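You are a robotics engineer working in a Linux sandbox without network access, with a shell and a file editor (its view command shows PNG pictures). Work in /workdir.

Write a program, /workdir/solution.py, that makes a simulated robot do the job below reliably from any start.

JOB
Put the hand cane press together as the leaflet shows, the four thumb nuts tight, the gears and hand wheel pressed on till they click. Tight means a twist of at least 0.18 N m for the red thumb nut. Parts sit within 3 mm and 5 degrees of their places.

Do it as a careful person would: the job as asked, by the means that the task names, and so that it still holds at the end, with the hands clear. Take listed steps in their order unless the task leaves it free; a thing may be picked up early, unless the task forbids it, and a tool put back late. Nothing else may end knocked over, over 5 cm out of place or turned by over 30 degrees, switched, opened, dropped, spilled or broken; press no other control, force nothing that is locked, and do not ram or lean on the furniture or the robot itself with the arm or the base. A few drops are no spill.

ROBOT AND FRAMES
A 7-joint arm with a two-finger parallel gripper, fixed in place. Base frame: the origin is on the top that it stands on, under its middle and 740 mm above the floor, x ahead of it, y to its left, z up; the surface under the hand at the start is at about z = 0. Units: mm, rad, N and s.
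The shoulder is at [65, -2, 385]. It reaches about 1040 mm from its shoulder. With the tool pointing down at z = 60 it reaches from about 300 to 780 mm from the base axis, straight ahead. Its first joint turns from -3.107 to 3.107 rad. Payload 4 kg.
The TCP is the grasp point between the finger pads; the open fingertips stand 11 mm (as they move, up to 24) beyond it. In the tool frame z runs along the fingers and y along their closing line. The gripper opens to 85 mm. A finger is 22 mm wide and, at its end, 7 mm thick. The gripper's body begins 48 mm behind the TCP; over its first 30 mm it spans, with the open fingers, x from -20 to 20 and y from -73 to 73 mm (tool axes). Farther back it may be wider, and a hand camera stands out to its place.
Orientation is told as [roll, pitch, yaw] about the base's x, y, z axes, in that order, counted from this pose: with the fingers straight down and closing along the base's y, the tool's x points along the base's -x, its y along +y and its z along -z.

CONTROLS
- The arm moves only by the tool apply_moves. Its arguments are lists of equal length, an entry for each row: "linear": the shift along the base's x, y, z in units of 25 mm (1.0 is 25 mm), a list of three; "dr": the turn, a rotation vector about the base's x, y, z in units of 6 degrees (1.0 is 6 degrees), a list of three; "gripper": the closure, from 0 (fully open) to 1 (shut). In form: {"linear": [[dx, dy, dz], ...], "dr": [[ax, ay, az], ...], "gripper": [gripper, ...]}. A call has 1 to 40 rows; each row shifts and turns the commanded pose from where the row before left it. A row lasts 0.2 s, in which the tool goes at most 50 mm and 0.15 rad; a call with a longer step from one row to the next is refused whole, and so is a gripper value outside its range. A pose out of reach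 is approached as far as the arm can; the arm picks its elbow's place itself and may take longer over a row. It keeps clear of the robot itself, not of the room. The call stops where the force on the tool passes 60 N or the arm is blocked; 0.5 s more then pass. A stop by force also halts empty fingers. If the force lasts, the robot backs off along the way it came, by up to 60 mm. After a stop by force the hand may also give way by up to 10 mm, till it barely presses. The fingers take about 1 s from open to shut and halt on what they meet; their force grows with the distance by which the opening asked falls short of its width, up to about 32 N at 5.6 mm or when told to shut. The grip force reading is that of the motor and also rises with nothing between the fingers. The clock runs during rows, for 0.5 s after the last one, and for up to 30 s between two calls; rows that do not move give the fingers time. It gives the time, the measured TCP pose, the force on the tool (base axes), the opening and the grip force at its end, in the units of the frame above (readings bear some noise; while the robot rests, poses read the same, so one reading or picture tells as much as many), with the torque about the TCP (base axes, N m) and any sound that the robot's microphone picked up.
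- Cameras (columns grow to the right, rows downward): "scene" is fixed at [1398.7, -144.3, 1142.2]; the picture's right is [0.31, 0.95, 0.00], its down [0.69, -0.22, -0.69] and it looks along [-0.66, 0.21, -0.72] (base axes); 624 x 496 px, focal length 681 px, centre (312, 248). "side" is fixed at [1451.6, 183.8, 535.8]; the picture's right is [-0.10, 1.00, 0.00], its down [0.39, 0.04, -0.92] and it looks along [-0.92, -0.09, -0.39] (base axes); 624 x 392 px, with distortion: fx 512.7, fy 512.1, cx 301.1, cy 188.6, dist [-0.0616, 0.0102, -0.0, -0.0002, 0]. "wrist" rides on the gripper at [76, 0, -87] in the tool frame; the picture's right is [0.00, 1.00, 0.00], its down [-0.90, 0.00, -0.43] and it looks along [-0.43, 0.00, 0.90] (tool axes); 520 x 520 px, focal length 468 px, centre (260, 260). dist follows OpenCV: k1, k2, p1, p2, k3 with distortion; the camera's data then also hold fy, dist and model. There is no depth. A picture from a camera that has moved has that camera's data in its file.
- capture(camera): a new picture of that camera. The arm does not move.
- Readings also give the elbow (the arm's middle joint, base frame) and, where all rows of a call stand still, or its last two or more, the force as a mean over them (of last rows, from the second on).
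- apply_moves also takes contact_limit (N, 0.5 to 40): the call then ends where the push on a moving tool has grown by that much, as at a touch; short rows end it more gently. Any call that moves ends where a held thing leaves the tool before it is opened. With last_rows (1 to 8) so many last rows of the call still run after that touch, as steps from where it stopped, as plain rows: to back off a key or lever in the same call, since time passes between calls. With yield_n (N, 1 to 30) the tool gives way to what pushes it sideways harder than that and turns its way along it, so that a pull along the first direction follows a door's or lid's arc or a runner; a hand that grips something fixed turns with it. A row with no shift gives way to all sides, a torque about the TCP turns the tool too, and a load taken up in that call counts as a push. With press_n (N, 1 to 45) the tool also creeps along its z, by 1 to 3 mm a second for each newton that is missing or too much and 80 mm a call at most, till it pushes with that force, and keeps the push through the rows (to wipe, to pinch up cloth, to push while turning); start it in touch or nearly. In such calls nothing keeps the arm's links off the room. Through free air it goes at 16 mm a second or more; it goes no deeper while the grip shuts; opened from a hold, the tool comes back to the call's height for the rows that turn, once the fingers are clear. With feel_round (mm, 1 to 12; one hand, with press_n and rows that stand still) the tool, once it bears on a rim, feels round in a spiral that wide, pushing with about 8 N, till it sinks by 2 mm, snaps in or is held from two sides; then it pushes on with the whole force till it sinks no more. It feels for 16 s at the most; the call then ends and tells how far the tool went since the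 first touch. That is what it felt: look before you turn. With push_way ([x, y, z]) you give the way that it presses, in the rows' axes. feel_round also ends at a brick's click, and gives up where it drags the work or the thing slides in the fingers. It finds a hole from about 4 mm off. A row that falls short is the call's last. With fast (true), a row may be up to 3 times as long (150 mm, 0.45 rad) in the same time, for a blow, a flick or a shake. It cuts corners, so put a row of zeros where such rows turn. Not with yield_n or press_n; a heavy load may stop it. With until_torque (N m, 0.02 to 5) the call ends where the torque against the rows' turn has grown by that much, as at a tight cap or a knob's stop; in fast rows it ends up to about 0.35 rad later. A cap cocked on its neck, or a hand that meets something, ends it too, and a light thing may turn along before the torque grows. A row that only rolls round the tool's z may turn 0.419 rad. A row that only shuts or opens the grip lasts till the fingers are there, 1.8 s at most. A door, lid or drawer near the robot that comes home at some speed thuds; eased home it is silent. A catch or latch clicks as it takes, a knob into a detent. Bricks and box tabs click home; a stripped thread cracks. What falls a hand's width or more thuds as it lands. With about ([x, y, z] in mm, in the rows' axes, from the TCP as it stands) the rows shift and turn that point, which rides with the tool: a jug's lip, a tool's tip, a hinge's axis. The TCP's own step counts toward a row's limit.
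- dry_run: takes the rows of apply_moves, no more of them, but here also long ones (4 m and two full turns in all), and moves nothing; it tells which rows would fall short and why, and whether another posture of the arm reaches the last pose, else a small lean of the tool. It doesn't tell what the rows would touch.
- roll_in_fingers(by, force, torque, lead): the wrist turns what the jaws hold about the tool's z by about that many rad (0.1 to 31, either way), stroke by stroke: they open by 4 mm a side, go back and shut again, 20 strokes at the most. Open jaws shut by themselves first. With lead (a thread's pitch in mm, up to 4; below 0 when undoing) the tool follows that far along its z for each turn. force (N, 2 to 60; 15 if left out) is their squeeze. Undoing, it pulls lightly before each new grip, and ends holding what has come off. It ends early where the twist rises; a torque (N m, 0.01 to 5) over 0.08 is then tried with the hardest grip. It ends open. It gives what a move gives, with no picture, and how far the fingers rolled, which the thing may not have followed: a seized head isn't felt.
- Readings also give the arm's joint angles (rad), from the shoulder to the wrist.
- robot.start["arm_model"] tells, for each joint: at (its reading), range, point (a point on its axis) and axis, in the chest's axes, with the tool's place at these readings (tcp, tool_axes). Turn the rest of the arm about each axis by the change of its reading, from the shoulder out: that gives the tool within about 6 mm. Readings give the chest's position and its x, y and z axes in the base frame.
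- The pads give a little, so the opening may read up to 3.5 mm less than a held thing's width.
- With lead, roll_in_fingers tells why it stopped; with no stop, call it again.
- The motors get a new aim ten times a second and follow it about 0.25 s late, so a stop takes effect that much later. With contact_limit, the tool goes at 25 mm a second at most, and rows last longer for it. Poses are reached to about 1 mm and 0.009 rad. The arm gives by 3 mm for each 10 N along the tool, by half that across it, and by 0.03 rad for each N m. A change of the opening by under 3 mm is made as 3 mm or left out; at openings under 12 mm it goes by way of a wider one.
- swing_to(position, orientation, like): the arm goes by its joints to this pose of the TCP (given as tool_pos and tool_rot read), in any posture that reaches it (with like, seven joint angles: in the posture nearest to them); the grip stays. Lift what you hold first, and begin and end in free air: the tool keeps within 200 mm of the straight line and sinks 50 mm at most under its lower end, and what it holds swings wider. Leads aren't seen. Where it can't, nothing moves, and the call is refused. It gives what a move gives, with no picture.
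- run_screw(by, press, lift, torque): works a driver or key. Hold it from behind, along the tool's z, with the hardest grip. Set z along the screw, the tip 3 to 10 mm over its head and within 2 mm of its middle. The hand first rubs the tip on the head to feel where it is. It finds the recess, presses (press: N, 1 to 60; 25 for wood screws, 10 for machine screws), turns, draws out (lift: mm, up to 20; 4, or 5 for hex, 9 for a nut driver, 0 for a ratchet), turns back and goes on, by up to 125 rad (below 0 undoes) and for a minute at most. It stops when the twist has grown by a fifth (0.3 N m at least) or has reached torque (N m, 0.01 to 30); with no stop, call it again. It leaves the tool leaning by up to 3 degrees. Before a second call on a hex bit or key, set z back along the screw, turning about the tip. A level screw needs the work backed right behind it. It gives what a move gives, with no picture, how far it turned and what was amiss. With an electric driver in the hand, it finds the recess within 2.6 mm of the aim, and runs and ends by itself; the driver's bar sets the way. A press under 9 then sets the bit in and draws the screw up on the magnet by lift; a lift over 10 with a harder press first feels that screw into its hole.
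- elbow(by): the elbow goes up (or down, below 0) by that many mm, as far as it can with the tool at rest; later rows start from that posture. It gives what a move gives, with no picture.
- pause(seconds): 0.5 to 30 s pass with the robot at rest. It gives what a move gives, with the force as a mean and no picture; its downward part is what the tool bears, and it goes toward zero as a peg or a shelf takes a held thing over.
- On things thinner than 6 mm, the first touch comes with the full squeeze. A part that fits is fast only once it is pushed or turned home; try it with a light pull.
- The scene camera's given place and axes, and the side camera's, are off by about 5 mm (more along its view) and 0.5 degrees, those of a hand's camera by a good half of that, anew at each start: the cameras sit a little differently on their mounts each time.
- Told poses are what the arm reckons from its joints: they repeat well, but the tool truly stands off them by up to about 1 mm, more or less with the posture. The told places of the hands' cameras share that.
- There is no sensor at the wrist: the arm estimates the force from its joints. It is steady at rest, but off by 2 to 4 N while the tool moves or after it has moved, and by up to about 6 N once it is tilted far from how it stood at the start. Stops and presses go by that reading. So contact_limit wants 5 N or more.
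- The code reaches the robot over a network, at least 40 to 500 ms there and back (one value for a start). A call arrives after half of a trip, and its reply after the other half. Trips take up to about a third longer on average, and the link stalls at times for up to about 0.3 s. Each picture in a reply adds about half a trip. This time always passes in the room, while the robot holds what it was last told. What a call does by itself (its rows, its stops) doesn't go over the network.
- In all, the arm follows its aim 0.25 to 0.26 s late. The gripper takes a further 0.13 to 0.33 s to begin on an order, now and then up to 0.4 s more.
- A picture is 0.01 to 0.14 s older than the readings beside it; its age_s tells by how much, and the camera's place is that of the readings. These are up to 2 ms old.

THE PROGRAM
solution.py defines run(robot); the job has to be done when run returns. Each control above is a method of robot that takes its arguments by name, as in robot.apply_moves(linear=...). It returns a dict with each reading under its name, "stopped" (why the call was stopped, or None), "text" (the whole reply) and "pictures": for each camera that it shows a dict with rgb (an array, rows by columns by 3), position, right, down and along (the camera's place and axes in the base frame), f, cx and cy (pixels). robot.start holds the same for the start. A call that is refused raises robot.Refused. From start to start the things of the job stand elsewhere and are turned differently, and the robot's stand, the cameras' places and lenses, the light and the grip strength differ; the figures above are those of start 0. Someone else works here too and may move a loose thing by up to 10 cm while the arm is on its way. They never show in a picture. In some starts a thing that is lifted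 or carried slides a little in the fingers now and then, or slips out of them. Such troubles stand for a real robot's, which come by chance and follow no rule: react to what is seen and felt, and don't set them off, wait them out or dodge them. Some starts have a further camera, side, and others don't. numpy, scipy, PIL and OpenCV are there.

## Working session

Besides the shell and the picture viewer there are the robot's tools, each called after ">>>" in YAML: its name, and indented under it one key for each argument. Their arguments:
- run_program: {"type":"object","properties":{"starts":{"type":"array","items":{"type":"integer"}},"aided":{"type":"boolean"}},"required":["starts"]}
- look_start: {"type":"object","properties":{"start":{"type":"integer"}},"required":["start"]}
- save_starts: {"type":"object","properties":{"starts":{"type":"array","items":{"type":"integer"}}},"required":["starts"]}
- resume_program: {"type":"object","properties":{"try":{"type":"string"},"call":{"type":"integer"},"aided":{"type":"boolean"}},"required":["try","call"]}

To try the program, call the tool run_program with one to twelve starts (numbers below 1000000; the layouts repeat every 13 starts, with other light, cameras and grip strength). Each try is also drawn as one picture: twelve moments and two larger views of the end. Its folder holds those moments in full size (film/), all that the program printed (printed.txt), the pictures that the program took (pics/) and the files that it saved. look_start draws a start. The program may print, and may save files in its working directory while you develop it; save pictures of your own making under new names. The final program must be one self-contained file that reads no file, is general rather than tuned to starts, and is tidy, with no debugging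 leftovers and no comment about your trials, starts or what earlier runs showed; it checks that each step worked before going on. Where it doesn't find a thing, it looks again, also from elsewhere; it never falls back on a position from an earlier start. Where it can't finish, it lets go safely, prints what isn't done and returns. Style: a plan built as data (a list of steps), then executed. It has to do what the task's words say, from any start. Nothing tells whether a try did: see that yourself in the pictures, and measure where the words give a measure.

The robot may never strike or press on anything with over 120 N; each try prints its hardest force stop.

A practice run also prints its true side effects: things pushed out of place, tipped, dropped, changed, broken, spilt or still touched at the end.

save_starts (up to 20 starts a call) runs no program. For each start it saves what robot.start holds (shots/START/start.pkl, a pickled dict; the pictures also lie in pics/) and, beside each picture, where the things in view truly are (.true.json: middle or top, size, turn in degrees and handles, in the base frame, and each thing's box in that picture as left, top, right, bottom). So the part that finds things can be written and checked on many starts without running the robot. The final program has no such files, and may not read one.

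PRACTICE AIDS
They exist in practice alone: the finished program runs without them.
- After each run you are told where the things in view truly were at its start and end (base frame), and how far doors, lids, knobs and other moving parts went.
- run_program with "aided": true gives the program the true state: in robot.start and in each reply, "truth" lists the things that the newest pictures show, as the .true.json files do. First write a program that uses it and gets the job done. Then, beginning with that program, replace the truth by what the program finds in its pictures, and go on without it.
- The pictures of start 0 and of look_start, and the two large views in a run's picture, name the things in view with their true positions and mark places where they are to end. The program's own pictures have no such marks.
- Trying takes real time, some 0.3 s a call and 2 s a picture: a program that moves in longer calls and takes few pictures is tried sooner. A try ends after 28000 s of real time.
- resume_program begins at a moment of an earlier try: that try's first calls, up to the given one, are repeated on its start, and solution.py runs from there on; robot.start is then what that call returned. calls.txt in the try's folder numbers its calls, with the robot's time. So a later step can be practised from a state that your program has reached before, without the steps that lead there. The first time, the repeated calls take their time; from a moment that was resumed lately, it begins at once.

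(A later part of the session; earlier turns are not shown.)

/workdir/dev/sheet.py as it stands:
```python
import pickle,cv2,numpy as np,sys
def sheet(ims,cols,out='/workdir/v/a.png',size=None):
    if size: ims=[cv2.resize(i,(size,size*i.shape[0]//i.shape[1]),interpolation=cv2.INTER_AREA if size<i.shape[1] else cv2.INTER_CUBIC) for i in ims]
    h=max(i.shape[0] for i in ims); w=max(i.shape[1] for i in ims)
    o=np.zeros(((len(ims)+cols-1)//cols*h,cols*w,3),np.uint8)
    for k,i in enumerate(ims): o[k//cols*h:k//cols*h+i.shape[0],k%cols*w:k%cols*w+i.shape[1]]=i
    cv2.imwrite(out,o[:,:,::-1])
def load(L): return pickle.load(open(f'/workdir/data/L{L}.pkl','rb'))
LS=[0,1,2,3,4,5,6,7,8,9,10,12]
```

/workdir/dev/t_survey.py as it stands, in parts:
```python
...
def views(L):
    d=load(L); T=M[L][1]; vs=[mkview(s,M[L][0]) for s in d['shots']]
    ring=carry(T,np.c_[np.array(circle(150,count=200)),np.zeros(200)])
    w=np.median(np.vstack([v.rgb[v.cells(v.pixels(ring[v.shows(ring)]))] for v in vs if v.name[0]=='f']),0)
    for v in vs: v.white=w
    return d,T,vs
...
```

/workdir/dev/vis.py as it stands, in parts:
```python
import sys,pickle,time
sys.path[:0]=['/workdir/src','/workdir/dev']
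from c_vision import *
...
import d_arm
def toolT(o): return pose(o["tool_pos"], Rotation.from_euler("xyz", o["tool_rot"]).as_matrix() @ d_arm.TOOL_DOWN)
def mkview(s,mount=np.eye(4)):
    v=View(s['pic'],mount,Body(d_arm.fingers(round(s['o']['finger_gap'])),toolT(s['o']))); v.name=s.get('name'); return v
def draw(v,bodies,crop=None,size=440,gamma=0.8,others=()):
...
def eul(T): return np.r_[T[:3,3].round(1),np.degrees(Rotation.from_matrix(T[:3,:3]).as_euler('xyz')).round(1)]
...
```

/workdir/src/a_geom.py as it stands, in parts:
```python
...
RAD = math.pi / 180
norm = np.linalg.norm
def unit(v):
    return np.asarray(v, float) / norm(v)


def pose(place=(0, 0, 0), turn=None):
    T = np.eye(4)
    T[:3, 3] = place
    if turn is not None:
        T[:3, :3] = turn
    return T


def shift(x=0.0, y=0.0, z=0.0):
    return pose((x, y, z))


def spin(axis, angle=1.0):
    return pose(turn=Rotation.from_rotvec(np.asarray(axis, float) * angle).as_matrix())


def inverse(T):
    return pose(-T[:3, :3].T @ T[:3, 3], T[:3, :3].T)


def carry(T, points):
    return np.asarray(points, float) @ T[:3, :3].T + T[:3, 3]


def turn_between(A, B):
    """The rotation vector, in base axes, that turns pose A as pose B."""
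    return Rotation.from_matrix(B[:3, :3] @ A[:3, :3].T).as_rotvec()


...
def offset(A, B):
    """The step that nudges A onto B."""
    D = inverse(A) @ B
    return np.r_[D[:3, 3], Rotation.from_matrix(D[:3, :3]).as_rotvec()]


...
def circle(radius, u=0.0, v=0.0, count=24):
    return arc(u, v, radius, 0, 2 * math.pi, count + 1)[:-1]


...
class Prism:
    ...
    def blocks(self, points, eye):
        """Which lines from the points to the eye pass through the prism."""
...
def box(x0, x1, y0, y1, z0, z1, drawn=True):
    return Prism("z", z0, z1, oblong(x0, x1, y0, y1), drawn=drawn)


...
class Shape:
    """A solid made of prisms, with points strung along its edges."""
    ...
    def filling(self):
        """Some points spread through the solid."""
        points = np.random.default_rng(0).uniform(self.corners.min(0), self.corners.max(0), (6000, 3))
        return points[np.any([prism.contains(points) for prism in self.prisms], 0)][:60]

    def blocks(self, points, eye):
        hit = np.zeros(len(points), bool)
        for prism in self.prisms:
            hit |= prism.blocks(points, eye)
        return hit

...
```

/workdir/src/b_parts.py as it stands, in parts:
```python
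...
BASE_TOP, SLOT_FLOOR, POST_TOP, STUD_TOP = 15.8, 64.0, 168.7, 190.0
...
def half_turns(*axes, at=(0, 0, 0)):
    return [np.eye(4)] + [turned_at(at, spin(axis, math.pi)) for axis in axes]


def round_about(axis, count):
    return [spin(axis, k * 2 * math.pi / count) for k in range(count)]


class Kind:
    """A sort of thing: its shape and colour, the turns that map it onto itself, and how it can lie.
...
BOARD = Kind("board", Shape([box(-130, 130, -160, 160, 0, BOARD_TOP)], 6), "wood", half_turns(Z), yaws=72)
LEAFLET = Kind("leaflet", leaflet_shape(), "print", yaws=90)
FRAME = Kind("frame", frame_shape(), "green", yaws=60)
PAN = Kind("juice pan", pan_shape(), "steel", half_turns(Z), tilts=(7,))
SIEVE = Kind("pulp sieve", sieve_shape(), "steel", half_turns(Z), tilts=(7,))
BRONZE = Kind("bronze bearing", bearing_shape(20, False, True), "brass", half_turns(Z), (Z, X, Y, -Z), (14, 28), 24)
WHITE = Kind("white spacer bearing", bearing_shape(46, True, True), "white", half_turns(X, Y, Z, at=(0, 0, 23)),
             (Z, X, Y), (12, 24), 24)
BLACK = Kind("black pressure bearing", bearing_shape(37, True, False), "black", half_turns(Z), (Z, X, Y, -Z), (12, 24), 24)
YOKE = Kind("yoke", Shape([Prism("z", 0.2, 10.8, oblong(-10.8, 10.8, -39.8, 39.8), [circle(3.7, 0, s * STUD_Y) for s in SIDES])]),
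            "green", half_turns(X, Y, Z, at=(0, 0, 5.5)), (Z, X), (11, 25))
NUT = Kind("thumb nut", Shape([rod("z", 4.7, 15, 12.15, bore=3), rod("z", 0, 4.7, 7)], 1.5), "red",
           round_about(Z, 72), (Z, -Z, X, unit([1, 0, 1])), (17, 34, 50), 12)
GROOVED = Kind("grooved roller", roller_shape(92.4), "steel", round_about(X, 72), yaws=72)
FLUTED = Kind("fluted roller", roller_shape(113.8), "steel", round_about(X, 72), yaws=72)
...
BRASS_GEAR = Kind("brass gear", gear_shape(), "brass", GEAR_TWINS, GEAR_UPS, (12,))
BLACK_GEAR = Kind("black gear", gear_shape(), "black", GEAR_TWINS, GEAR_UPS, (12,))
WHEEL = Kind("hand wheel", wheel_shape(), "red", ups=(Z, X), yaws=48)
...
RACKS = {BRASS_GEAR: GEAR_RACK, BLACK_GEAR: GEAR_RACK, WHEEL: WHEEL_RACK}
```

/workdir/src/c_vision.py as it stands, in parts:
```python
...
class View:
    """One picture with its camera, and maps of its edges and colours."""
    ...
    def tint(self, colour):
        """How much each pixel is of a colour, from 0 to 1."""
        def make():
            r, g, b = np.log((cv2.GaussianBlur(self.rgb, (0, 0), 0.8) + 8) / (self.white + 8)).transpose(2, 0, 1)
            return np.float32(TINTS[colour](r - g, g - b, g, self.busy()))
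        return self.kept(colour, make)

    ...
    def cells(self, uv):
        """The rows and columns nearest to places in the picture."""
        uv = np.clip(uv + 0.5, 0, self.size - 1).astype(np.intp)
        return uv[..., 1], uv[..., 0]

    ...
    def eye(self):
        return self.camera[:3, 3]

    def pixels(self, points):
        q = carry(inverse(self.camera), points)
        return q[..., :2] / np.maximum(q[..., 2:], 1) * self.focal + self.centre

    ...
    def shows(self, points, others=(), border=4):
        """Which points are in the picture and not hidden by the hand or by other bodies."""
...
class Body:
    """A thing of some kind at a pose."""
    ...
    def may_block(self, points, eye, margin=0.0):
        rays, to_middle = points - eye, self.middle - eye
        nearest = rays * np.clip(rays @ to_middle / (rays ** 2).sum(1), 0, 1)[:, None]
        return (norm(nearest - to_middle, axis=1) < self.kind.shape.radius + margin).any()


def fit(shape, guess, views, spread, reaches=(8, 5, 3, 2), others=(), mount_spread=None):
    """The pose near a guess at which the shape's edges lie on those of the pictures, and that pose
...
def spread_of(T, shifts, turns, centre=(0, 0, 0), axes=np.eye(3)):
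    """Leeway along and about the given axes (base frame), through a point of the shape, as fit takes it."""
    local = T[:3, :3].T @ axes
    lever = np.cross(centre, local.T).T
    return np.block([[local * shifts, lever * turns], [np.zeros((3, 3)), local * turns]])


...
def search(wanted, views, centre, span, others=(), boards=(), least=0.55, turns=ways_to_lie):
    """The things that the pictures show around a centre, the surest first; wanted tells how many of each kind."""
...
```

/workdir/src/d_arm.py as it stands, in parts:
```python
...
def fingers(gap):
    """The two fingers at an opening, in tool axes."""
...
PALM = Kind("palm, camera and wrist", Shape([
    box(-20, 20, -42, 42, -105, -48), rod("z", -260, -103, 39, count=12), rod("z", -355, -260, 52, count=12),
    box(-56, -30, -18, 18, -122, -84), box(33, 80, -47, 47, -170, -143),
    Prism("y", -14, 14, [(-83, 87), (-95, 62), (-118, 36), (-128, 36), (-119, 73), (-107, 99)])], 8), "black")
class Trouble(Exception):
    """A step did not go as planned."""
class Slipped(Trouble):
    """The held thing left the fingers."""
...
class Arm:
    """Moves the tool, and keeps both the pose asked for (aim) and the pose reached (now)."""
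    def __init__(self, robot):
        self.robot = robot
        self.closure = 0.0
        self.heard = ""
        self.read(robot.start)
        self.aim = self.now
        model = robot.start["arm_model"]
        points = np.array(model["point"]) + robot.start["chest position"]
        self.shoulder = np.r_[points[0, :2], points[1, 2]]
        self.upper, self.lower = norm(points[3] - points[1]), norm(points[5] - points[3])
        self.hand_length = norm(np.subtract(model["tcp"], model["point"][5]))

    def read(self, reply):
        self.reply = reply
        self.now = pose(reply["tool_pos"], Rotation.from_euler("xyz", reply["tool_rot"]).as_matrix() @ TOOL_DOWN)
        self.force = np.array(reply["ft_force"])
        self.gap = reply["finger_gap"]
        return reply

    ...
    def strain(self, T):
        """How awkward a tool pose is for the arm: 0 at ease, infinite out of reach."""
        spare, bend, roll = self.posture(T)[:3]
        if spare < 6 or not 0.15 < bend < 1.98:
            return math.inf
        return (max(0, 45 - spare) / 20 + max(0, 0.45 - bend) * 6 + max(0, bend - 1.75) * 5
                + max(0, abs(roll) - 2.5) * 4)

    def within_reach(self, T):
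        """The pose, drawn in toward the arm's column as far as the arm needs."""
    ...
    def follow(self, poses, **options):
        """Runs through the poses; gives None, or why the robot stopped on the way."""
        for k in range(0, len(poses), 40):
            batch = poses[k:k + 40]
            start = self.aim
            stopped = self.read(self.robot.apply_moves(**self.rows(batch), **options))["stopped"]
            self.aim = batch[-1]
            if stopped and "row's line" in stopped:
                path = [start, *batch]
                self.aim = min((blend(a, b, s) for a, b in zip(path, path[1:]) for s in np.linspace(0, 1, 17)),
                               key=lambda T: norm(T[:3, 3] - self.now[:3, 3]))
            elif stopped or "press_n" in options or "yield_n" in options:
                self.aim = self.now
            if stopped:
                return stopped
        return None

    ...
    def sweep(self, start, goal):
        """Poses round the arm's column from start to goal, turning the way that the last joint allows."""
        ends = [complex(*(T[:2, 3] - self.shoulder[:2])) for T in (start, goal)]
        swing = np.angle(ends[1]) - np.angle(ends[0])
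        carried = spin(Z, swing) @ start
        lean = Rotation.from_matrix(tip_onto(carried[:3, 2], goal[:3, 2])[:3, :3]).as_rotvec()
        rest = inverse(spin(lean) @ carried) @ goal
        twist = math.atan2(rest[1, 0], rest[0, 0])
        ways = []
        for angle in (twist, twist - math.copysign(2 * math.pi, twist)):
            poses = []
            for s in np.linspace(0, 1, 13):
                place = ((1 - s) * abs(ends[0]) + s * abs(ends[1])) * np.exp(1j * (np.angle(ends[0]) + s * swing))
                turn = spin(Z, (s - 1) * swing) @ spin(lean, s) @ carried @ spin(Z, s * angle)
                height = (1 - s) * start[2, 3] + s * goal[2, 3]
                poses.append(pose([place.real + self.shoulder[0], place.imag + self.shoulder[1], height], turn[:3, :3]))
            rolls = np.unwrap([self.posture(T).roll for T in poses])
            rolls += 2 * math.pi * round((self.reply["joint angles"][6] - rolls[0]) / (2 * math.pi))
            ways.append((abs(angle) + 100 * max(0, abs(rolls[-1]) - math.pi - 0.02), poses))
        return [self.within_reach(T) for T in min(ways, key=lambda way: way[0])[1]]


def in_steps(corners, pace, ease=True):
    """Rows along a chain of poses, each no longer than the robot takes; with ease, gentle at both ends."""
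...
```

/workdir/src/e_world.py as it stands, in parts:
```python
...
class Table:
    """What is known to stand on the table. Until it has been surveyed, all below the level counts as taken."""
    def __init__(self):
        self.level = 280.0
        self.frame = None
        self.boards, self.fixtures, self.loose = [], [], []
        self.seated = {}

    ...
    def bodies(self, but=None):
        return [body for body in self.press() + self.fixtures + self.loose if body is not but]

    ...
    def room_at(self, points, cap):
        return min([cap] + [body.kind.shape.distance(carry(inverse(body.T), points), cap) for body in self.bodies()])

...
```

View /workdir/v/a.png

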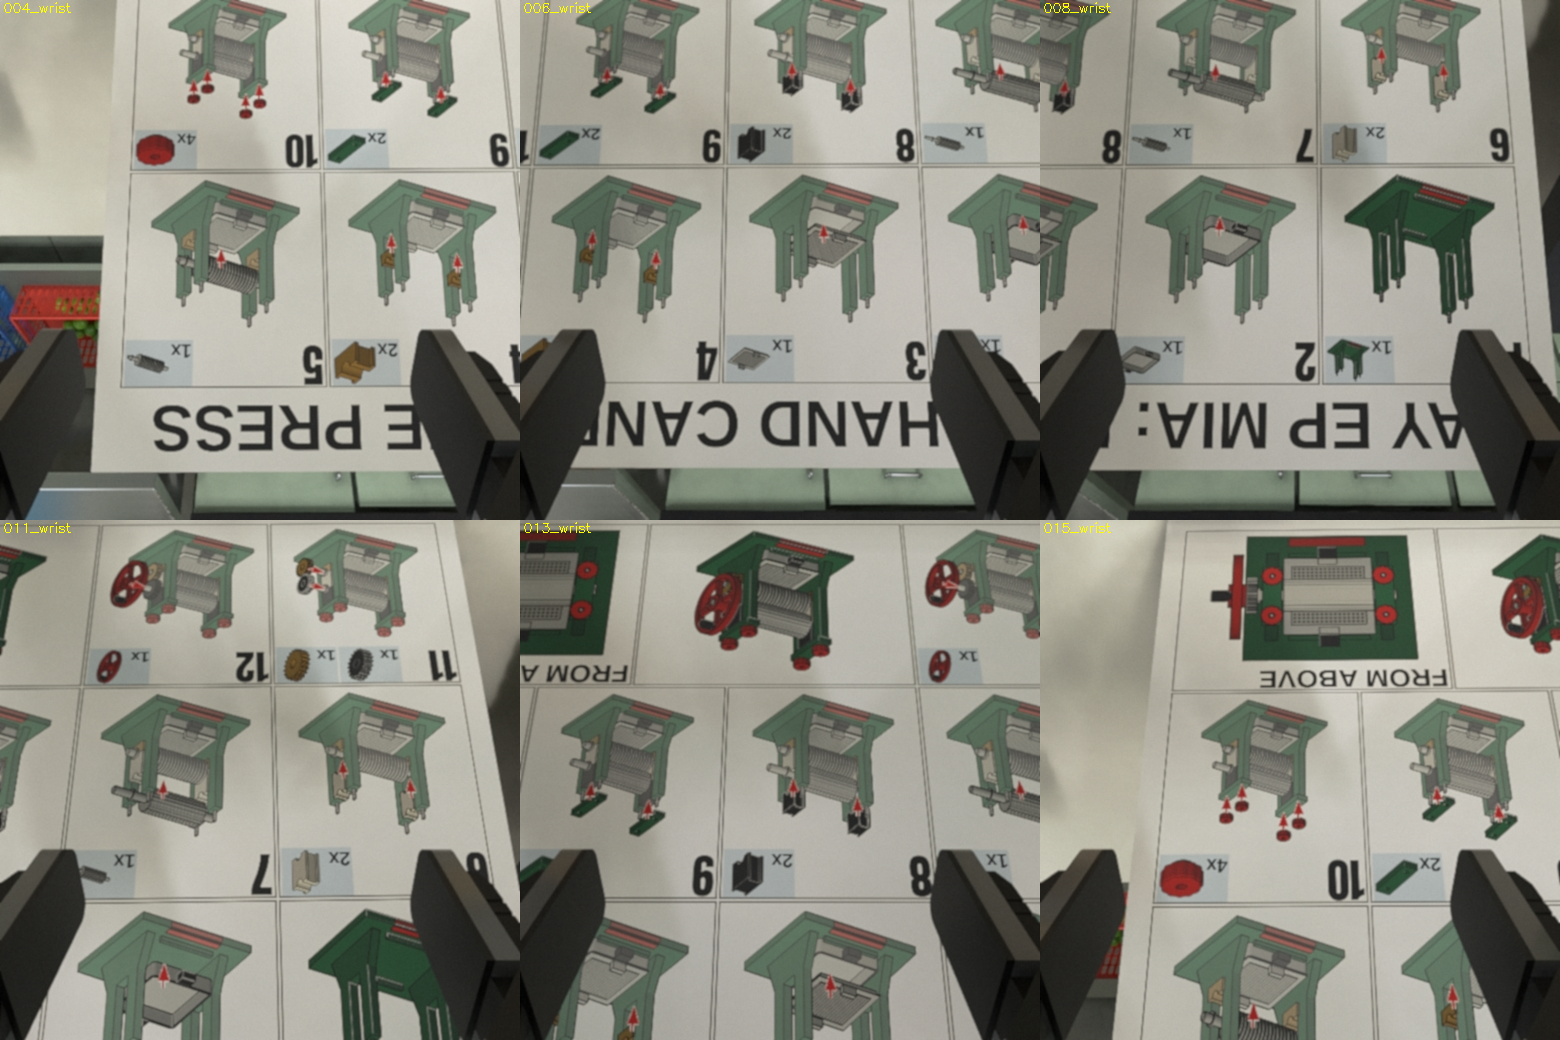

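View /workdir/v/b.png

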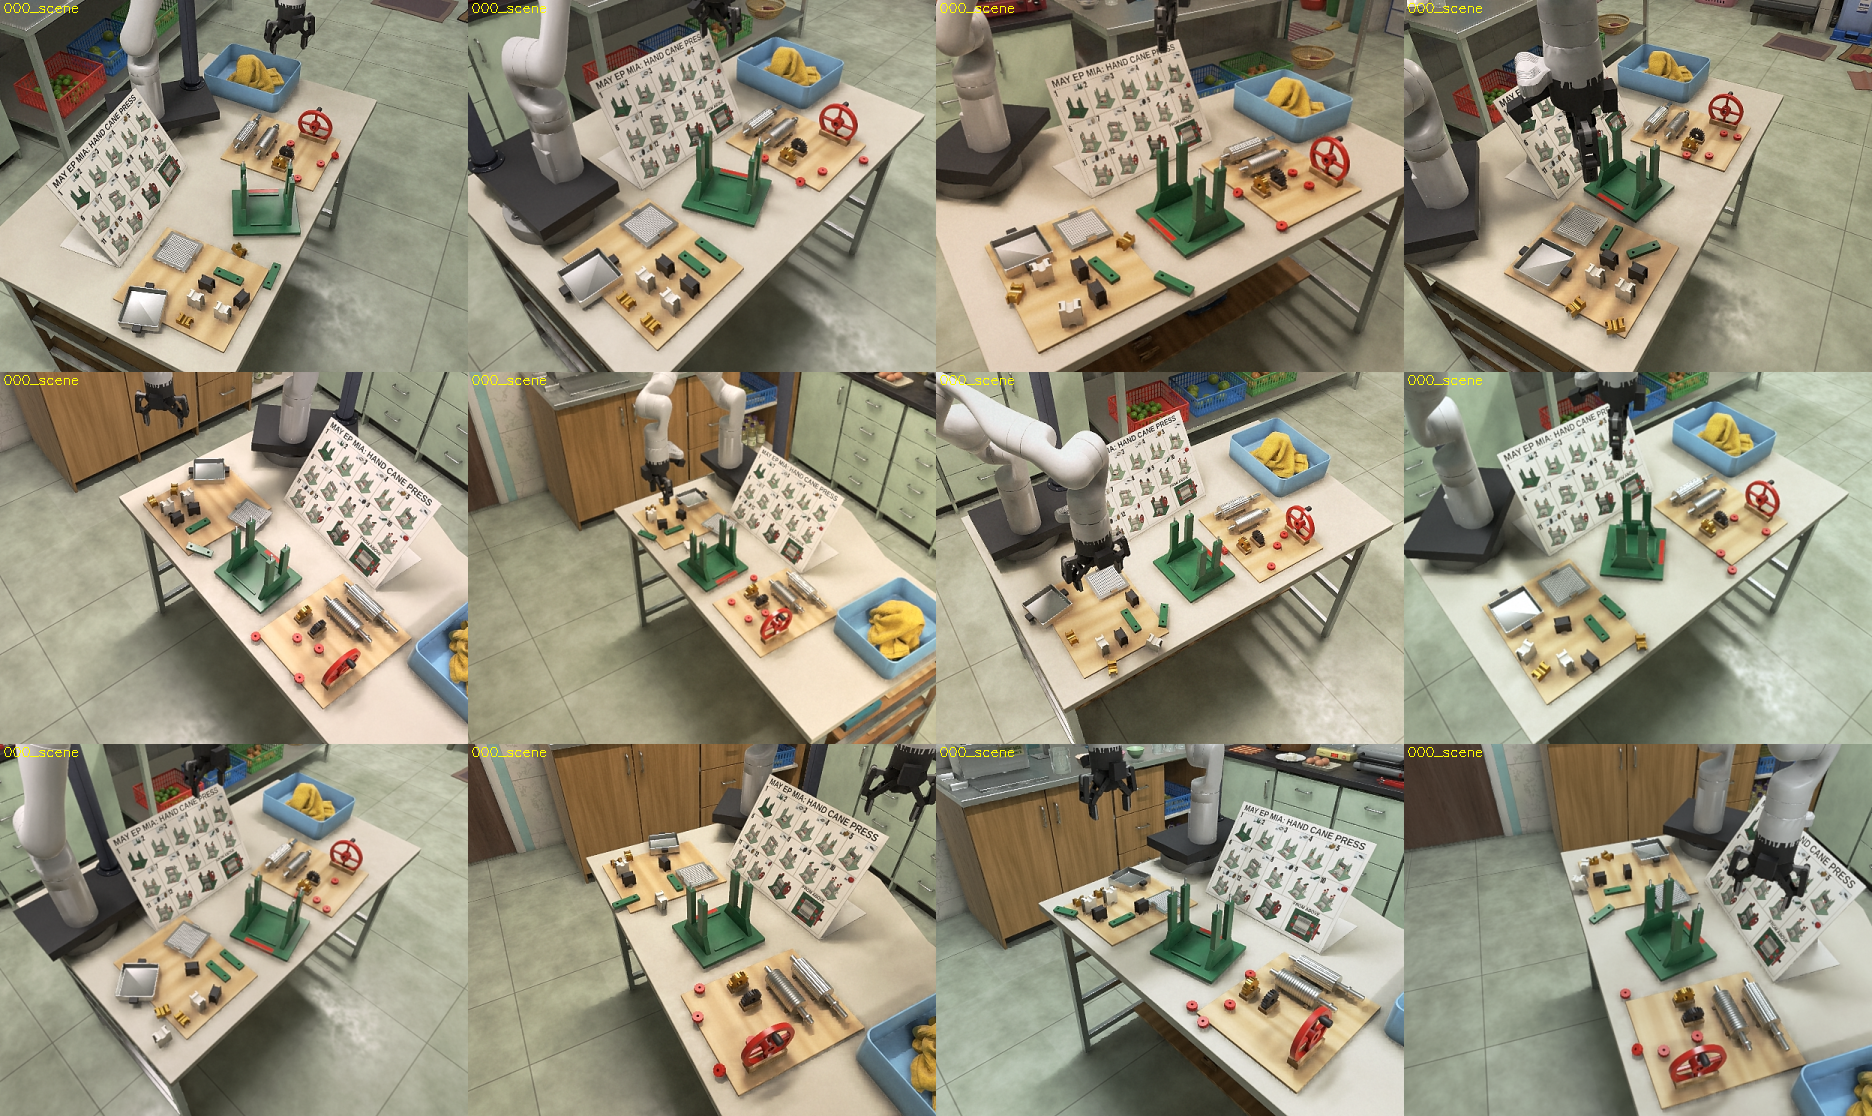

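```bash
cd /workdir && cat > dev/t_stand.py <<'EOF'
import sys; sys.path.insert(0,'/workdir/dev')
from t_survey import *
ims=[]
S=Kind('s',Shape([box(-150,150,-150,150,60,100)],4),'black')
for L in (0,1,2,4,7,8):
    d=load(L); v=View(d['start']['pictures']['scene'])
    ims.append(draw(v,[Body(S,np.eye(4))],crop=Body(Kind('s',Shape([box(-220,220,-220,220,0,100)],40),'black'),np.eye(4)),size=420,gamma=.6))
for L in (1,2,3):
    d,T,vs=views(L)
    v=max(vs,key=lambda v:v.shows(S.shape.points).mean()); ims.append(draw(v,[Body(S,np.eye(4))],size=420,gamma=.6))
sheet(ims,3)
EOF
python dev/t_stand.py
```

```text
(no output)
```

View /workdir/v/a.png

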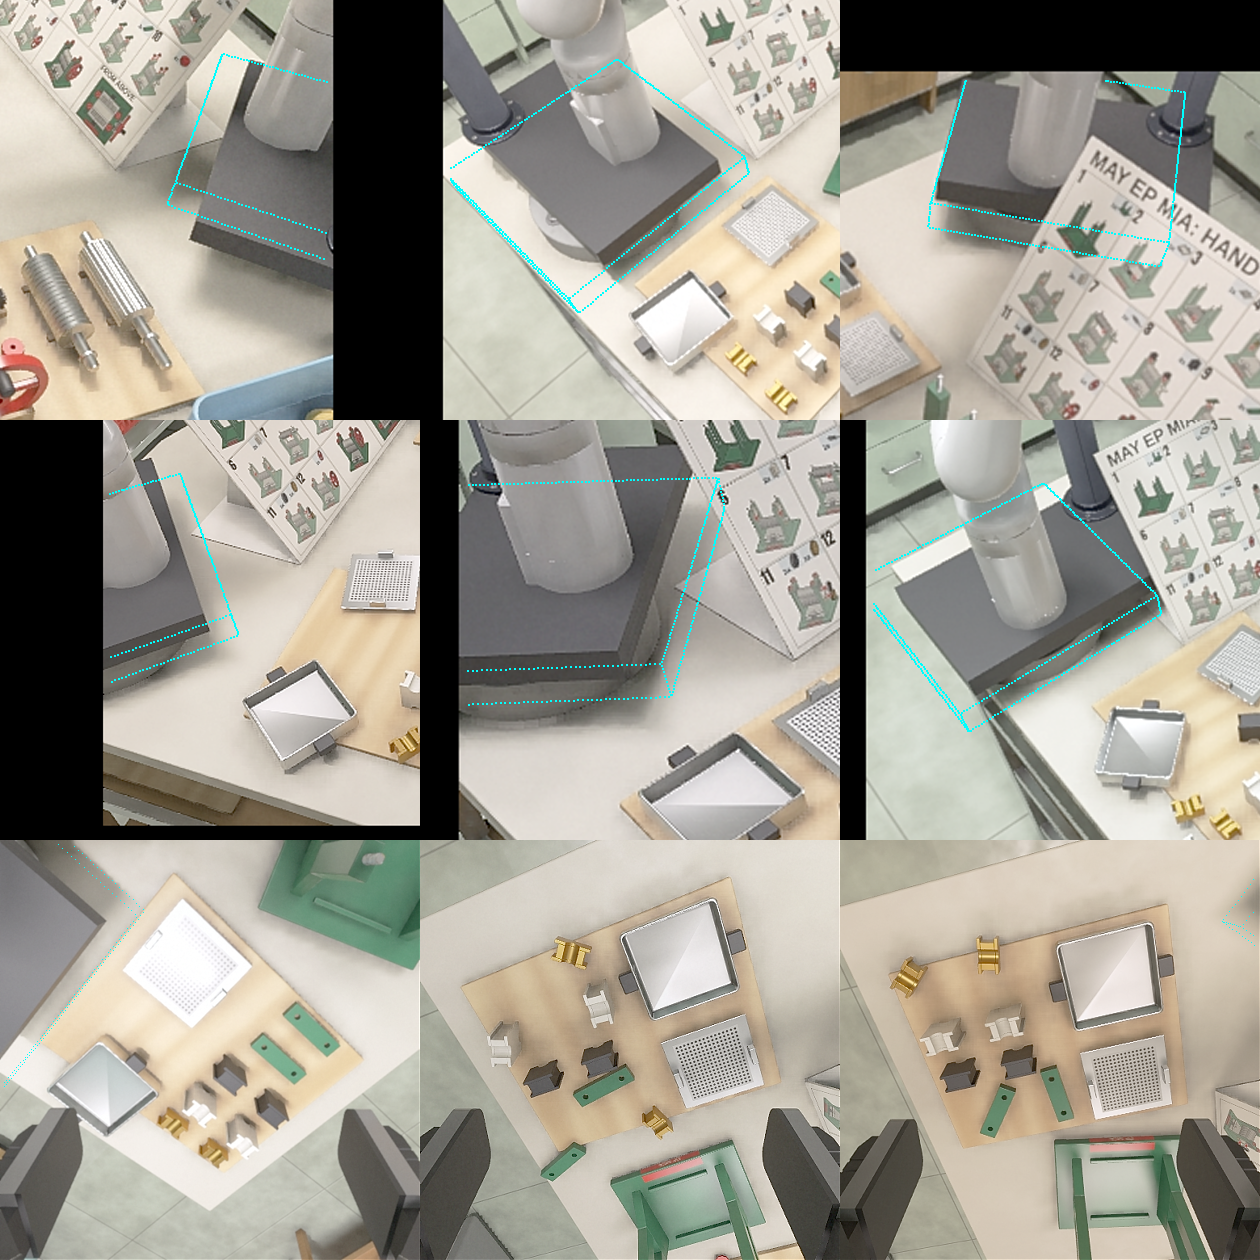

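```bash
cd /workdir && python - <<'EOF'
import re
p='src/b_parts.py'; s=open(p).read()
s=s.replace('''FRAME = Kind("frame"''','''STAND = Kind("robot's stand", Shape([box(-250, 130, -200, 200, 0, 100)], 12), "black")
FRAME = Kind("frame"''')
open(p,'w').write(s)
p='src/e_world.py'; s=open(p).read()
s=s.replace('''        self.boards, self.fixtures, self.loose = [], [], []
''','''        self.boards, self.loose = [], []
        self.fixtures = [Body(STAND, np.eye(4))]
''')
s+='''

# --------------------------------------------------------------------- pilot


class Pilot:
    """Takes the hand, and what it holds, from place to place without touching anything."""

    def __init__(self, arm, table):
        self.arm, self.table = arm, table
        self.held = None

    @staticmethod
    def movers(T, gap, held):
        hand = [Body(fingers(round(gap)), T), Body(PALM, T)]
        return hand + [Body(held.kind, T @ held.T)] if held else hand

    def room(self, T, gap, held=None, but=None, cap=30.0):
        """How far the hand, a held part and the forearm are from everything else at a tool pose."""
        posture = self.arm.posture(T)
        forearm = np.linspace(posture.wrist, posture.elbow, 6)
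        return self.table.room(self.movers(T, gap, held), but, self.table.room_at(forearm, cap + 55) - 55)

    def raised(self, T, height):
        """The pose, lifted till the lowest point of the hand and its load is at a height."""
        lowest = min(carry(body.T, body.kind.shape.corners)[:, 2].min() for body in self.movers(T, self.arm.gap, self.held))
        return self.arm.within_reach(shift(z=max(0, height - lowest)) @ T)

    def route(self, goal):
        """The lowest path to a pose that keeps well clear of things, or else the roomiest."""
        start = self.arm.aim
        ends = [(T[:3, 3], self.room(T, self.arm.gap, self.held)) for T in (start, goal)]
        short = norm(goal[:2, 3] - start[:2, 3]) < 70 and norm(turn_between(start, goal)) < 0.6
        best, most = None, -math.inf
        for height in (0, 150, 230, 305, 360)[not short:]:
            path = [start, *self.arm.sweep(self.raised(start, height), self.raised(goal, height)), goal]
            margin = 0.0
            for T in in_steps(path, 25, ease=False):
                wanted = min(22, *(room - 2 + 0.1 * norm(T[:3, 3] - place) for place, room in ends))
                room = self.room(T, self.arm.gap, self.held, cap=max(wanted, 2))
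                margin = min(margin, room - wanted) if room > min(1, wanted) else -math.inf
                if margin <= most:
                    break
            if margin > most:
                best, most = path, margin
            if most >= -1e-6:
                break
        if best is None:
            raise Trouble("no free path")
        return best

    def travel(self, goal):
        self.go(in_steps(self.route(goal), 40) + [goal])

    def go(self, poses):
        """Runs through poses in free air, and checks that the tool and its load arrive."""
        stopped = self.arm.follow(poses)
        self.check_hold()
        miss = offset(self.arm.now, poses[-1])
        if stopped or norm(miss[:3]) > 6 or norm(miss[3:]) > 0.06:
            self.arm.aim = self.arm.now
            raise Trouble(stopped or "the arm fell short")

    def check_hold(self):
        if self.held and self.arm.gap < 4:
            raise Slipped("the part left the fingers")
'''
open(p,'w').write(s)
EOF
cat > src/f_eyes.py <<'EOF'
from e_world import *  # part

# ---------------------------------------------------------------------- eyes

LEVEL_CAMERA = pose(turn=np.c_[Y, Z, X])
SEARCH_ORDER = ((WHEEL,), (PAN, SIEVE), (FLUTED, GROOVED), (YOKE,), (BRASS_GEAR, BRONZE), (BLACK_GEAR, BLACK), (NUT,), (WHITE,))


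def open_share(points, eye, others):
    """The share of the points that no body hides from an eye."""
    hidden = np.zeros(len(points), bool)
    for body in others:
        if body.may_block(points, eye):
            local = inverse(body.T)
            hidden |= body.kind.shape.blocks(carry(local, points), carry(local, eye))
    return 1 - hidden.mean()


def level(T):
    """The pose, stood upright on the table."""
    return shift(*T[:2, 3]) @ spin(Z, math.atan2(T[1, 0], T[0, 0]))


class Eyes:
    """Finds things with the cameras and enters them on the table."""

    def __init__(self, pilot):
        self.pilot, self.arm, self.table = pilot, pilot.arm, pilot.table
        self.lens = inverse(self.arm.now) @ View(self.arm.robot.start["pictures"]["wrist"]).told
        self.mount, self.white = np.eye(4), None

    def snap(self):
        picture = self.arm.robot.capture(camera="wrist")["pictures"]["wrist"]
        return View(picture, self.mount, Body(fingers(round(self.arm.gap)), self.arm.now), self.white)

    def viewpoints(self, target, distances, earlier):
        """Tool poses from which the wrist camera faces a point, with their costs, the cheapest first."""
        backward = np.cross(unit((target - self.arm.shoulder) * (1, 1, 0)), Z)
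        sights = [unit(target - view.eye) for view in earlier]
        found = []
        for turn, lean, pitch in itertools.product(round_about(Z, 18), (0, 12, 25, 38), (64.4, 48, 78)):
            facing = pose(target) @ spin(backward, lean * RAD) @ turn @ spin(Y, pitch * RAD) @ LEVEL_CAMERA
            alike = sum(max(0, 50 - math.acos(min(1, sight @ facing[:3, 2])) / RAD) / 8 for sight in sights)
            for rank, distance in enumerate(distances):
                T = facing @ shift(z=-distance) @ inverse(self.lens)
                cost = (self.arm.strain(T) + lean / 15 + abs(pitch - 64.4) / 22 + 0.7 * rank + alike
                        + 0.2 * norm(turn_between(self.arm.aim, T)))
                if cost < math.inf and facing[2, 2] < -0.5:
                    found.append((cost, T))
        return sorted(found, key=lambda viewpoint: viewpoint[0])

    def look(self, target, distances, count=1, points=None, blockers=()):
        """Pictures of a place from different sides, in which the blockers hide few of the points."""
        views = []
        for _ in range(count):
            best, least = None, math.inf
            for cost, T in self.viewpoints(target, distances, views):
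                if cost >= least:
                    break
                if blockers:
                    cost += 6 * (1 - open_share(points, (T @ self.lens)[:3, 3], blockers))
                if cost < least and self.pilot.room(T, self.arm.gap, self.pilot.held, cap=25) >= 25:
                    best, least = T, cost
            if best is not None:
                self.pilot.travel(best)
                views.append(self.snap())
        return views

    def around(self, centre, radius, count):
        """Places on a ring about a centre."""
        outward = unit(centre * (1, 1, 0)) * radius
        return [centre * (1, 1, 0) + carry(spin(Z, math.pi / count) @ turn, outward) for turn in round_about(Z, count)]

    def frame_hints(self):
        """Places where the frame may stand: as the scene camera has it, then as the wrist camera sweeps the table."""
        scene = View(self.arm.robot.capture(camera="scene")["pictures"]["scene"])
        for frame in search({FRAME: 2}, [scene], (450, 0), 750, least=0.45):
            yield frame.middle
        for bearing in (0, -35, 35, -70, 70):
            yield carry(spin(Z, bearing * RAD), (580, 0, 90))

    def find_frame(self):
        """Finds the frame, and by it the camera's place on the hand and the table's colour."""
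        for hint in self.frame_hints():
            views = self.look(hint, (470, 400))
            found = views and search({FRAME: 1}, views, hint, 300, least=0.6)
            if found:
                break
        else:
            raise Trouble("the frame is not to be seen")
        views += self.look(found[0].middle, (330, 380), 4)
        T = level(found[0].T)
        for leeway, reaches in ((10, (16, 11, 8, 5, 3)), (2, (5, 3, 2, 2))):
            T = fit(FRAME.shape, T, views, spread_of(T, [leeway, leeway, 0.1], [0.001, 0.001, leeway / 100]), reaches,
                    mount_spread=[3, 3, 5, 0.005, 0.005, 0.005])[0]
        self.mount = inverse(views[0].told) @ views[0].camera
        ring = carry(T, np.c_[circle(150, count=200), np.zeros(200)])
        self.white = np.median(np.vstack([view.rgb[view.cells(view.pixels(ring[view.shows(ring)]))] for view in views]), 0)
        self.table.frame = Body(FRAME, max((level(T) @ turn for turn in half_turns(Z)), key=lambda T: self.label_red(T, views)))

    @staticmethod
    def label_red(T, views):
        """How red the pictures are where a frame at this pose has its label."""
        label = carry(T, [(x, -76, BASE_TOP + 1) for x in range(-40, 41, 4)])
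        return sum((view.tint("red")[view.cells(view.pixels(label))] * view.shows(label, [Body(FRAME, T)])).sum() for view in views)

    def find_furniture(self):
        """Finds the boards and the leaflet around the frame."""
        frame = self.table.frame
        views = [view for place in self.around(frame.middle, 260, 4) for view in self.look(place, (640, 560, 480))]
        self.table.boards = search({BOARD: 2}, views, frame.middle, 520, [frame], least=0.45)

        def facing_frame(kind, place, _):
            away = unit((place - frame.middle) * (1, 1, 0))
            return [rest for rest in kind.rests if rest[:3, 1] @ away > 0.6]

        self.table.fixtures += search({LEAFLET: 1}, views, frame.middle, 560, [frame], least=0.35, turns=facing_frame)
        self.table.level = 0.0 if len(self.table.fixtures) > 1 else 0.0
        return views

    def take_stock(self, wanted, views=()):
        """Finds the loose parts on and around the boards; wanted tells how many there are of each kind."""
        table = self.table
        views = [view for board in table.boards for view in self.look(board.middle, (470, 420), 3)]
        table.loose = []
        for group in SEARCH_ORDER:
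            counts = {kind: wanted[kind] for kind in group if wanted[kind]}
            table.loose += search(counts, views, table.frame.middle, 560, table.bodies(), table.boards)
        for part in table.loose:
            if part.kind in RACKS and abs(part.T[2, 0]) < 0.3:
                table.fixtures.append(Body(RACKS[part.kind], level(part.T)))

    def study(self, part, distances, span):
        """Looks at where a loose part was last seen; if it is within the span, its pose is renewed."""
        table, kind = self.table, part.kind
        others = table.bodies(part)
        views = self.look(part.middle, distances, 2, carry(part.T, kind.shape.filling[:25]), others)
        for found in search({kind: 1}, views, part.middle, span, others, table.boards, least=0.62):
            part.T, part.rating = found.T, found.rating
            return True
        return False

    def locate(self, part):
        """Finds a loose part exactly, at or near where it was last seen."""
        close = (260, 320) if part.kind.shape.radius > 50 else (200, 260, 320)
        return self.study(part, close, 30) or (self.study(part, (420, 360), 150) and self.study(part, close, 30))
EOF
cat > dev/harness.py <<'EOF'
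"""dev wrapper: imports src, pickles state per step, saves overlays."""
import sys,os,pickle,copyreg,glob,time,traceback
sys.path[:0]=['/workdir/src','/workdir/dev']
import a_geom,b_parts,c_vision,d_arm,e_world,f_eyes
from f_eyes import *
from vis import draw,eul
import cv2
KINDS={k.name:k for k in vars(b_parts).values() if isinstance(k,Kind)}
def kind_by_name(n): return KINDS[n]
copyreg.pickle(Kind,lambda k:(kind_by_name,(k.name,)))
class Spy:
    def __init__(s,r): s.r=r; s.start=r.start; s.Refused=r.Refused; s.n=0; s.clock=r.start.get('clock',0); s.log=open('log.txt','w',buffering=1)
    def __getattr__(s,name):
        f=getattr(s.r,name)
        def g(**k):
            o=f(**k); s.n+=1
            if 'clock' in o: s.clock=o['clock']
            opts={a:b for a,b in k.items() if a not in('linear','dr','gripper')}
            extra={a:b for a,b in o.items() if a not in ('stopped','text','clock','tool_pos','tool_rot','ft_force','ft_torque','finger_gap','finger_force','joint angles','elbow','chest position','chest axes','truth','pictures')}
            s.log.write(f"#{s.n} t{s.clock} {name} {len(k.get('linear',[])) or ''} {opts or ''} "+(f"p{o['tool_pos']} f{o['ft_force']} gap{o['finger_gap']}/{o['finger_force']} J{o['joint angles'][2]},{o['joint angles'][6]} {o['stopped'] or ''} {extra or ''}" if 'tool_pos' in o else '')+'\n')
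            if name not in('apply_moves','capture') or 'feel_round' in k or 'press_n' in k: s.log.write('    '+' | '.join(l for l in o['text'].split('\n') if l.split(':')[0] not in o)[:600]+'\n')
            return o
        return g
SPY=None
def note(*a):
    SPY.log.write('  > '+' '.join(str(x) for x in a)+'\n')
def show(name,views,bodies,crop=None,others=()):
    ims=[draw(v,bodies,crop,size=520 if crop is None else 360,others=others) for v in views]
    if ims: cv2.imwrite(f'o{SPY.n:03d}_{name.replace(" ","_")}.jpg',np.hstack(ims)[:,:,::-1])
class P(pickle.Pickler):
    def persistent_id(s,o): return 'robot' if o is SPY else None
class U(pickle.Unpickler):
    def persistent_load(s,p): return SPY
def save(job,tag):
    job.arm.reply={k:v for k,v in job.arm.reply.items() if k!='pictures'}
    with open(f'state_{SPY.n:03d}_{tag}.pkl','wb') as f: P(f).dump((job.arm.reply['clock'],job.arm.reply['tool_pos'],job))
    note('STATE',tag)
def restore(start):
    for fn in sorted(glob.glob('/workdir/runs/*/state_*.pkl'),key=os.path.getmtime,reverse=True):
        try: c,p,job=U(open(fn,'rb')).load()
        except Exception: continue
        if abs(c-start['clock'])<20 and norm(np.subtract(p,start['tool_pos']))<1.5:
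            print('resumed',fn[14:]); job.arm.read(start); return job
    raise SystemExit('no state')
def spy(robot):
    global SPY
    SPY=Spy(robot); return SPY
_search=c_vision.search
def search_logged(wanted,views,*a,**k):
    t=time.process_time(); r=_search(wanted,views,*a,**k)
    note('search',[(b.kind.name,round(float(b.rating),2),eul(b.T).tolist()) for b in r] or ('NONE',[k.name for k in wanted]),f'{time.process_time()-t:.1f}s')
    if len(views)<=2 and wanted: show(next(iter(wanted)).name,views,r,r[0] if len(r)==1 else None)
    return r
f_eyes.search=search_logged
EOF
cat > solution.py <<'EOF'
import sys; sys.path.insert(0,'/workdir/dev')
import harness as H
from harness import *
from collections import Counter
def run(robot):
    robot=H.spy(robot)
    arm=Arm(robot); table=Table(); pilot=Pilot(arm,table); eyes=Eyes(pilot)
    allv=[]; snap=Eyes.snap
    def sn(s): v=snap(s); allv.append(v); return v
    Eyes.snap=sn
    try:
        eyes.find_frame(); note('frame',eul(table.frame.T),'mount',offset(np.eye(4),eyes.mount).round(3))
        vs=eyes.find_furniture(); show('furn',vs,table.bodies()+table.boards)
        scene=robot.capture(camera='scene')['pictures']['scene']
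        n=len(allv)
        eyes.take_stock(Counter({PAN:1,SIEVE:1,BRONZE:2,WHITE:2,BLACK:2,YOKE:2,NUT:4,GROOVED:1,FLUTED:1,BRASS_GEAR:1,BLACK_GEAR:1,WHEEL:1}))
        show('stock',allv[n:],table.bodies()+table.boards)
        print(len(table.boards),len(table.fixtures),len(table.loose),round(time.process_time()))
    finally:
        for v in allv: v.maps={}; v.rgb=v.rgb.astype(np.uint8); v.light=None; v.hand=v.hand.T
        pickle.dump((allv,table,eyes.mount,eyes.white,scene,robot.start['pictures']['scene']),open('survey.pkl','wb'))
EOF
python -c "import solution"
```

```text
(no output)
```

>>> run_program:
  starts: [0,2]

```text
start 0: the program crashed; ended at 72 s after 24 calls; force stops 0; side effects: none; picture: runs/012_start0/film.png
truly, at the start (base frame, mm): green cane press frame middle [498.0, 237.0, 95.0], turned -107.0 degrees; steel juice pan middle [708.0, -159.0, 20.0], turned 64.0 degrees; pulp sieve middle [561.0, -38.0, 19.0], turned 135.0 degrees; bronze bearing middle [771.0, -71.0, 18.0], turned 135.0 degrees; white spacer bearing middle [732.0, -32.0, 31.0], turned 135.0 degrees; black pressure bearing middle [693.0, 7.0, 27.0], turned 135.0 degrees; green yoke middle [680.0, 69.0, 14.0], turned 135.0 degrees; bronze bearing middle [609.0, 122.0, 14.0], turned -69.0 degrees; white spacer bearing middle [785.0, 21.0, 31.0], turned 135.0 degrees; black pressure bearing middle [763.0, 77.0, 27.0], turned 30.0 degrees; green yoke middle [710.0, 180.0, 6.0], turned -131.0 degrees; grooved short roller middle [228.0, 345.0, 30.0], turned -136.0 degrees; fluted long roller middle [167.0, 299.0, 30.0], turned -134.0 degrees; red thumb nut middle [255.0, 417.0, 16.0], turned -111.0 degrees; red thumb nut middle [410.0, 376.0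, 16.0], turned -24.0 degrees; red thumb nut middle [347.0, 534.0, 11.0], turned 180.0 degrees
truly, at the end (base frame, mm): green cane press frame middle [498.0, 237.0, 95.0], turned -107.0 degrees; steel juice pan middle [708.0, -159.0, 20.0], turned 64.0 degrees; pulp sieve middle [561.0, -38.0, 19.0], turned 135.0 degrees; bronze bearing middle [771.0, -71.0, 18.0], turned 135.0 degrees; white spacer bearing middle [732.0, -32.0, 31.0], turned 135.0 degrees; black pressure bearing middle [693.0, 7.0, 27.0], turned 135.0 degrees; green yoke middle [680.0, 69.0, 14.0], turned 135.0 degrees; bronze bearing middle [609.0, 122.0, 14.0], turned -69.0 degrees; white spacer bearing middle [785.0, 21.0, 31.0], turned 135.0 degrees; black pressure bearing middle [763.0, 77.0, 27.0], turned 30.0 degrees; green yoke middle [710.0, 180.0, 6.0], turned -131.0 degrees; grooved short roller middle [228.0, 345.0, 30.0], turned -136.0 degrees; fluted long roller middle [167.0, 299.0, 30.0], turned -134.0 degrees; red thumb nut middle [255.0, 417.0, 16.0], turned -111.0 degrees; red thumb nut middle [410.0, 376.0, 16.0], turned -24.0 degrees; red thumb nut middle [347.0, 534.0, 11.0], turned 180.0 degrees
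Traceback (most recent call last):
  File "solution.py", line 16, in run
    eyes.take_stock(Counter({PAN:1,SIEVE:1,BRONZE:2,WHITE:2,BLACK:2,YOKE:2,NUT:4,GROOVED:1,FLUTED:1,BRASS_GEAR:1,BLACK_GEAR:1,WHEEL:1}))
    ~~~~~~~~~~~~~~~^^^^^^^^^^^^^^^^^^^^^^^^^^^^^^^^^^^^^^^^^^^^^^^^^^^^^^^^^^^^^^^^^^^^^^^^^^^^^^^^^^^^^^^^^^^^^^^^^^^^^^^^^^^^^^^^^^^^^
  File "/workdir/src/f_eyes.py", line 124, in take_stock
    views = [view for board in table.boards for view in self.look(board.middle, (470, 420), 3)]
                                                        ~~~~~~~~~^^^^^^^^^^^^^^^^^^^^^^^^^^^^^
  File "/workdir/src/f_eyes.py", line 65, in look
    self.pilot.travel(best)
    ~~~~~~~~~~~~~~~~~^^^^^^
  File "/workdir/src/e_world.py", line 180, in travel
    self.go(in_steps(self.route(goal), 40) + [goal])
    ~~~~~~~^^^^^^^^^^^^^^^^^^^^^^^^^^^^^^^^^^^^^^^^^
  File "/workdir/src/e_world.py", line 189, in go
    raise Trouble(stopped or "the arm fell short")
d_arm.Trouble: the arm fell short

start 2: the program ran to its end; ended at 93 s after 33 calls; force stops 0; side effects: none; picture: runs/012_start2/film.png
truly, at the start (base frame, mm): green cane press frame middle [577.0, -86.0, 95.0], turned -42.0 degrees; steel juice pan middle [255.0, -269.0, 20.0], turned 45.0 degrees; pulp sieve middle [351.0, -172.0, 19.0], turned 45.0 degrees; bronze bearing middle [294.0, -379.0, 18.0], turned 7.0 degrees; white spacer bearing middle [330.0, -331.0, 31.0], turned 129.0 degrees; black pressure bearing middle [396.0, -304.0, 27.0], turned 45.0 degrees; green yoke middle [437.0, -284.0, 14.0], turned 55.0 degrees; bronze bearing middle [458.0, -198.0, 18.0], turned -25.0 degrees; white spacer bearing middle [420.0, -413.0, 31.0], turned 113.0 degrees; black pressure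 bearing middle [449.0, -357.0, 27.0], turned 45.0 degrees; green yoke middle [581.0, -289.0, 11.0], turned -107.0 degrees; grooved short roller middle [734.0, 161.0, 30.0], turned 134.0 degrees; fluted long roller middle [688.0, 222.0, 30.0], turned 137.0 degrees; red thumb nut middle [849.0, 86.0, 16.0], turned -102.0 degrees; red thumb nut middle [809.0, 137.0, 16.0], turned 107.0 degrees; red thumb nut middle [785.0, -76.0, 9.0], turned -54.0 degrees
truly, at the end (base frame, mm): green cane press frame middle [577.0, -86.0, 95.0], turned -42.0 degrees; steel juice pan middle [255.0, -269.0, 20.0], turned 45.0 degrees; pulp sieve middle [351.0, -172.0, 19.0], turned 45.0 degrees; bronze bearing middle [294.0, -379.0, 18.0], turned 7.0 degrees; white spacer bearing middle [330.0, -331.0, 31.0], turned 129.0 degrees; black pressure bearing middle [396.0, -304.0, 27.0], turned 45.0 degrees; green yoke middle [437.0, -284.0, 14.0], turned 55.0 degrees; bronze bearing middle [458.0, -198.0, 18.0], turned -25.0 degrees; white spacer bearing middle [420.0, -413.0, 31.0], turned 113.0 degrees; black pressure bearing middle [449.0, -357.0, 27.0], turned 45.0 degrees; green yoke middle [581.0, -289.0, 11.0], turned -107.0 degrees; grooved short roller middle [734.0, 161.0, 30.0], turned 134.0 degrees; fluted long roller middle [688.0, 222.0, 30.0], turned 137.0 degrees; red thumb nut middle [849.0, 86.0, 16.0], turned -102.0 degrees; red thumb nut middle [809.0, 137.0, 16.0], turned 107.0 degrees; red thumb nut middle [785.0, -76.0, 9.0], turned -54.0 degrees
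2 5 19 73
```

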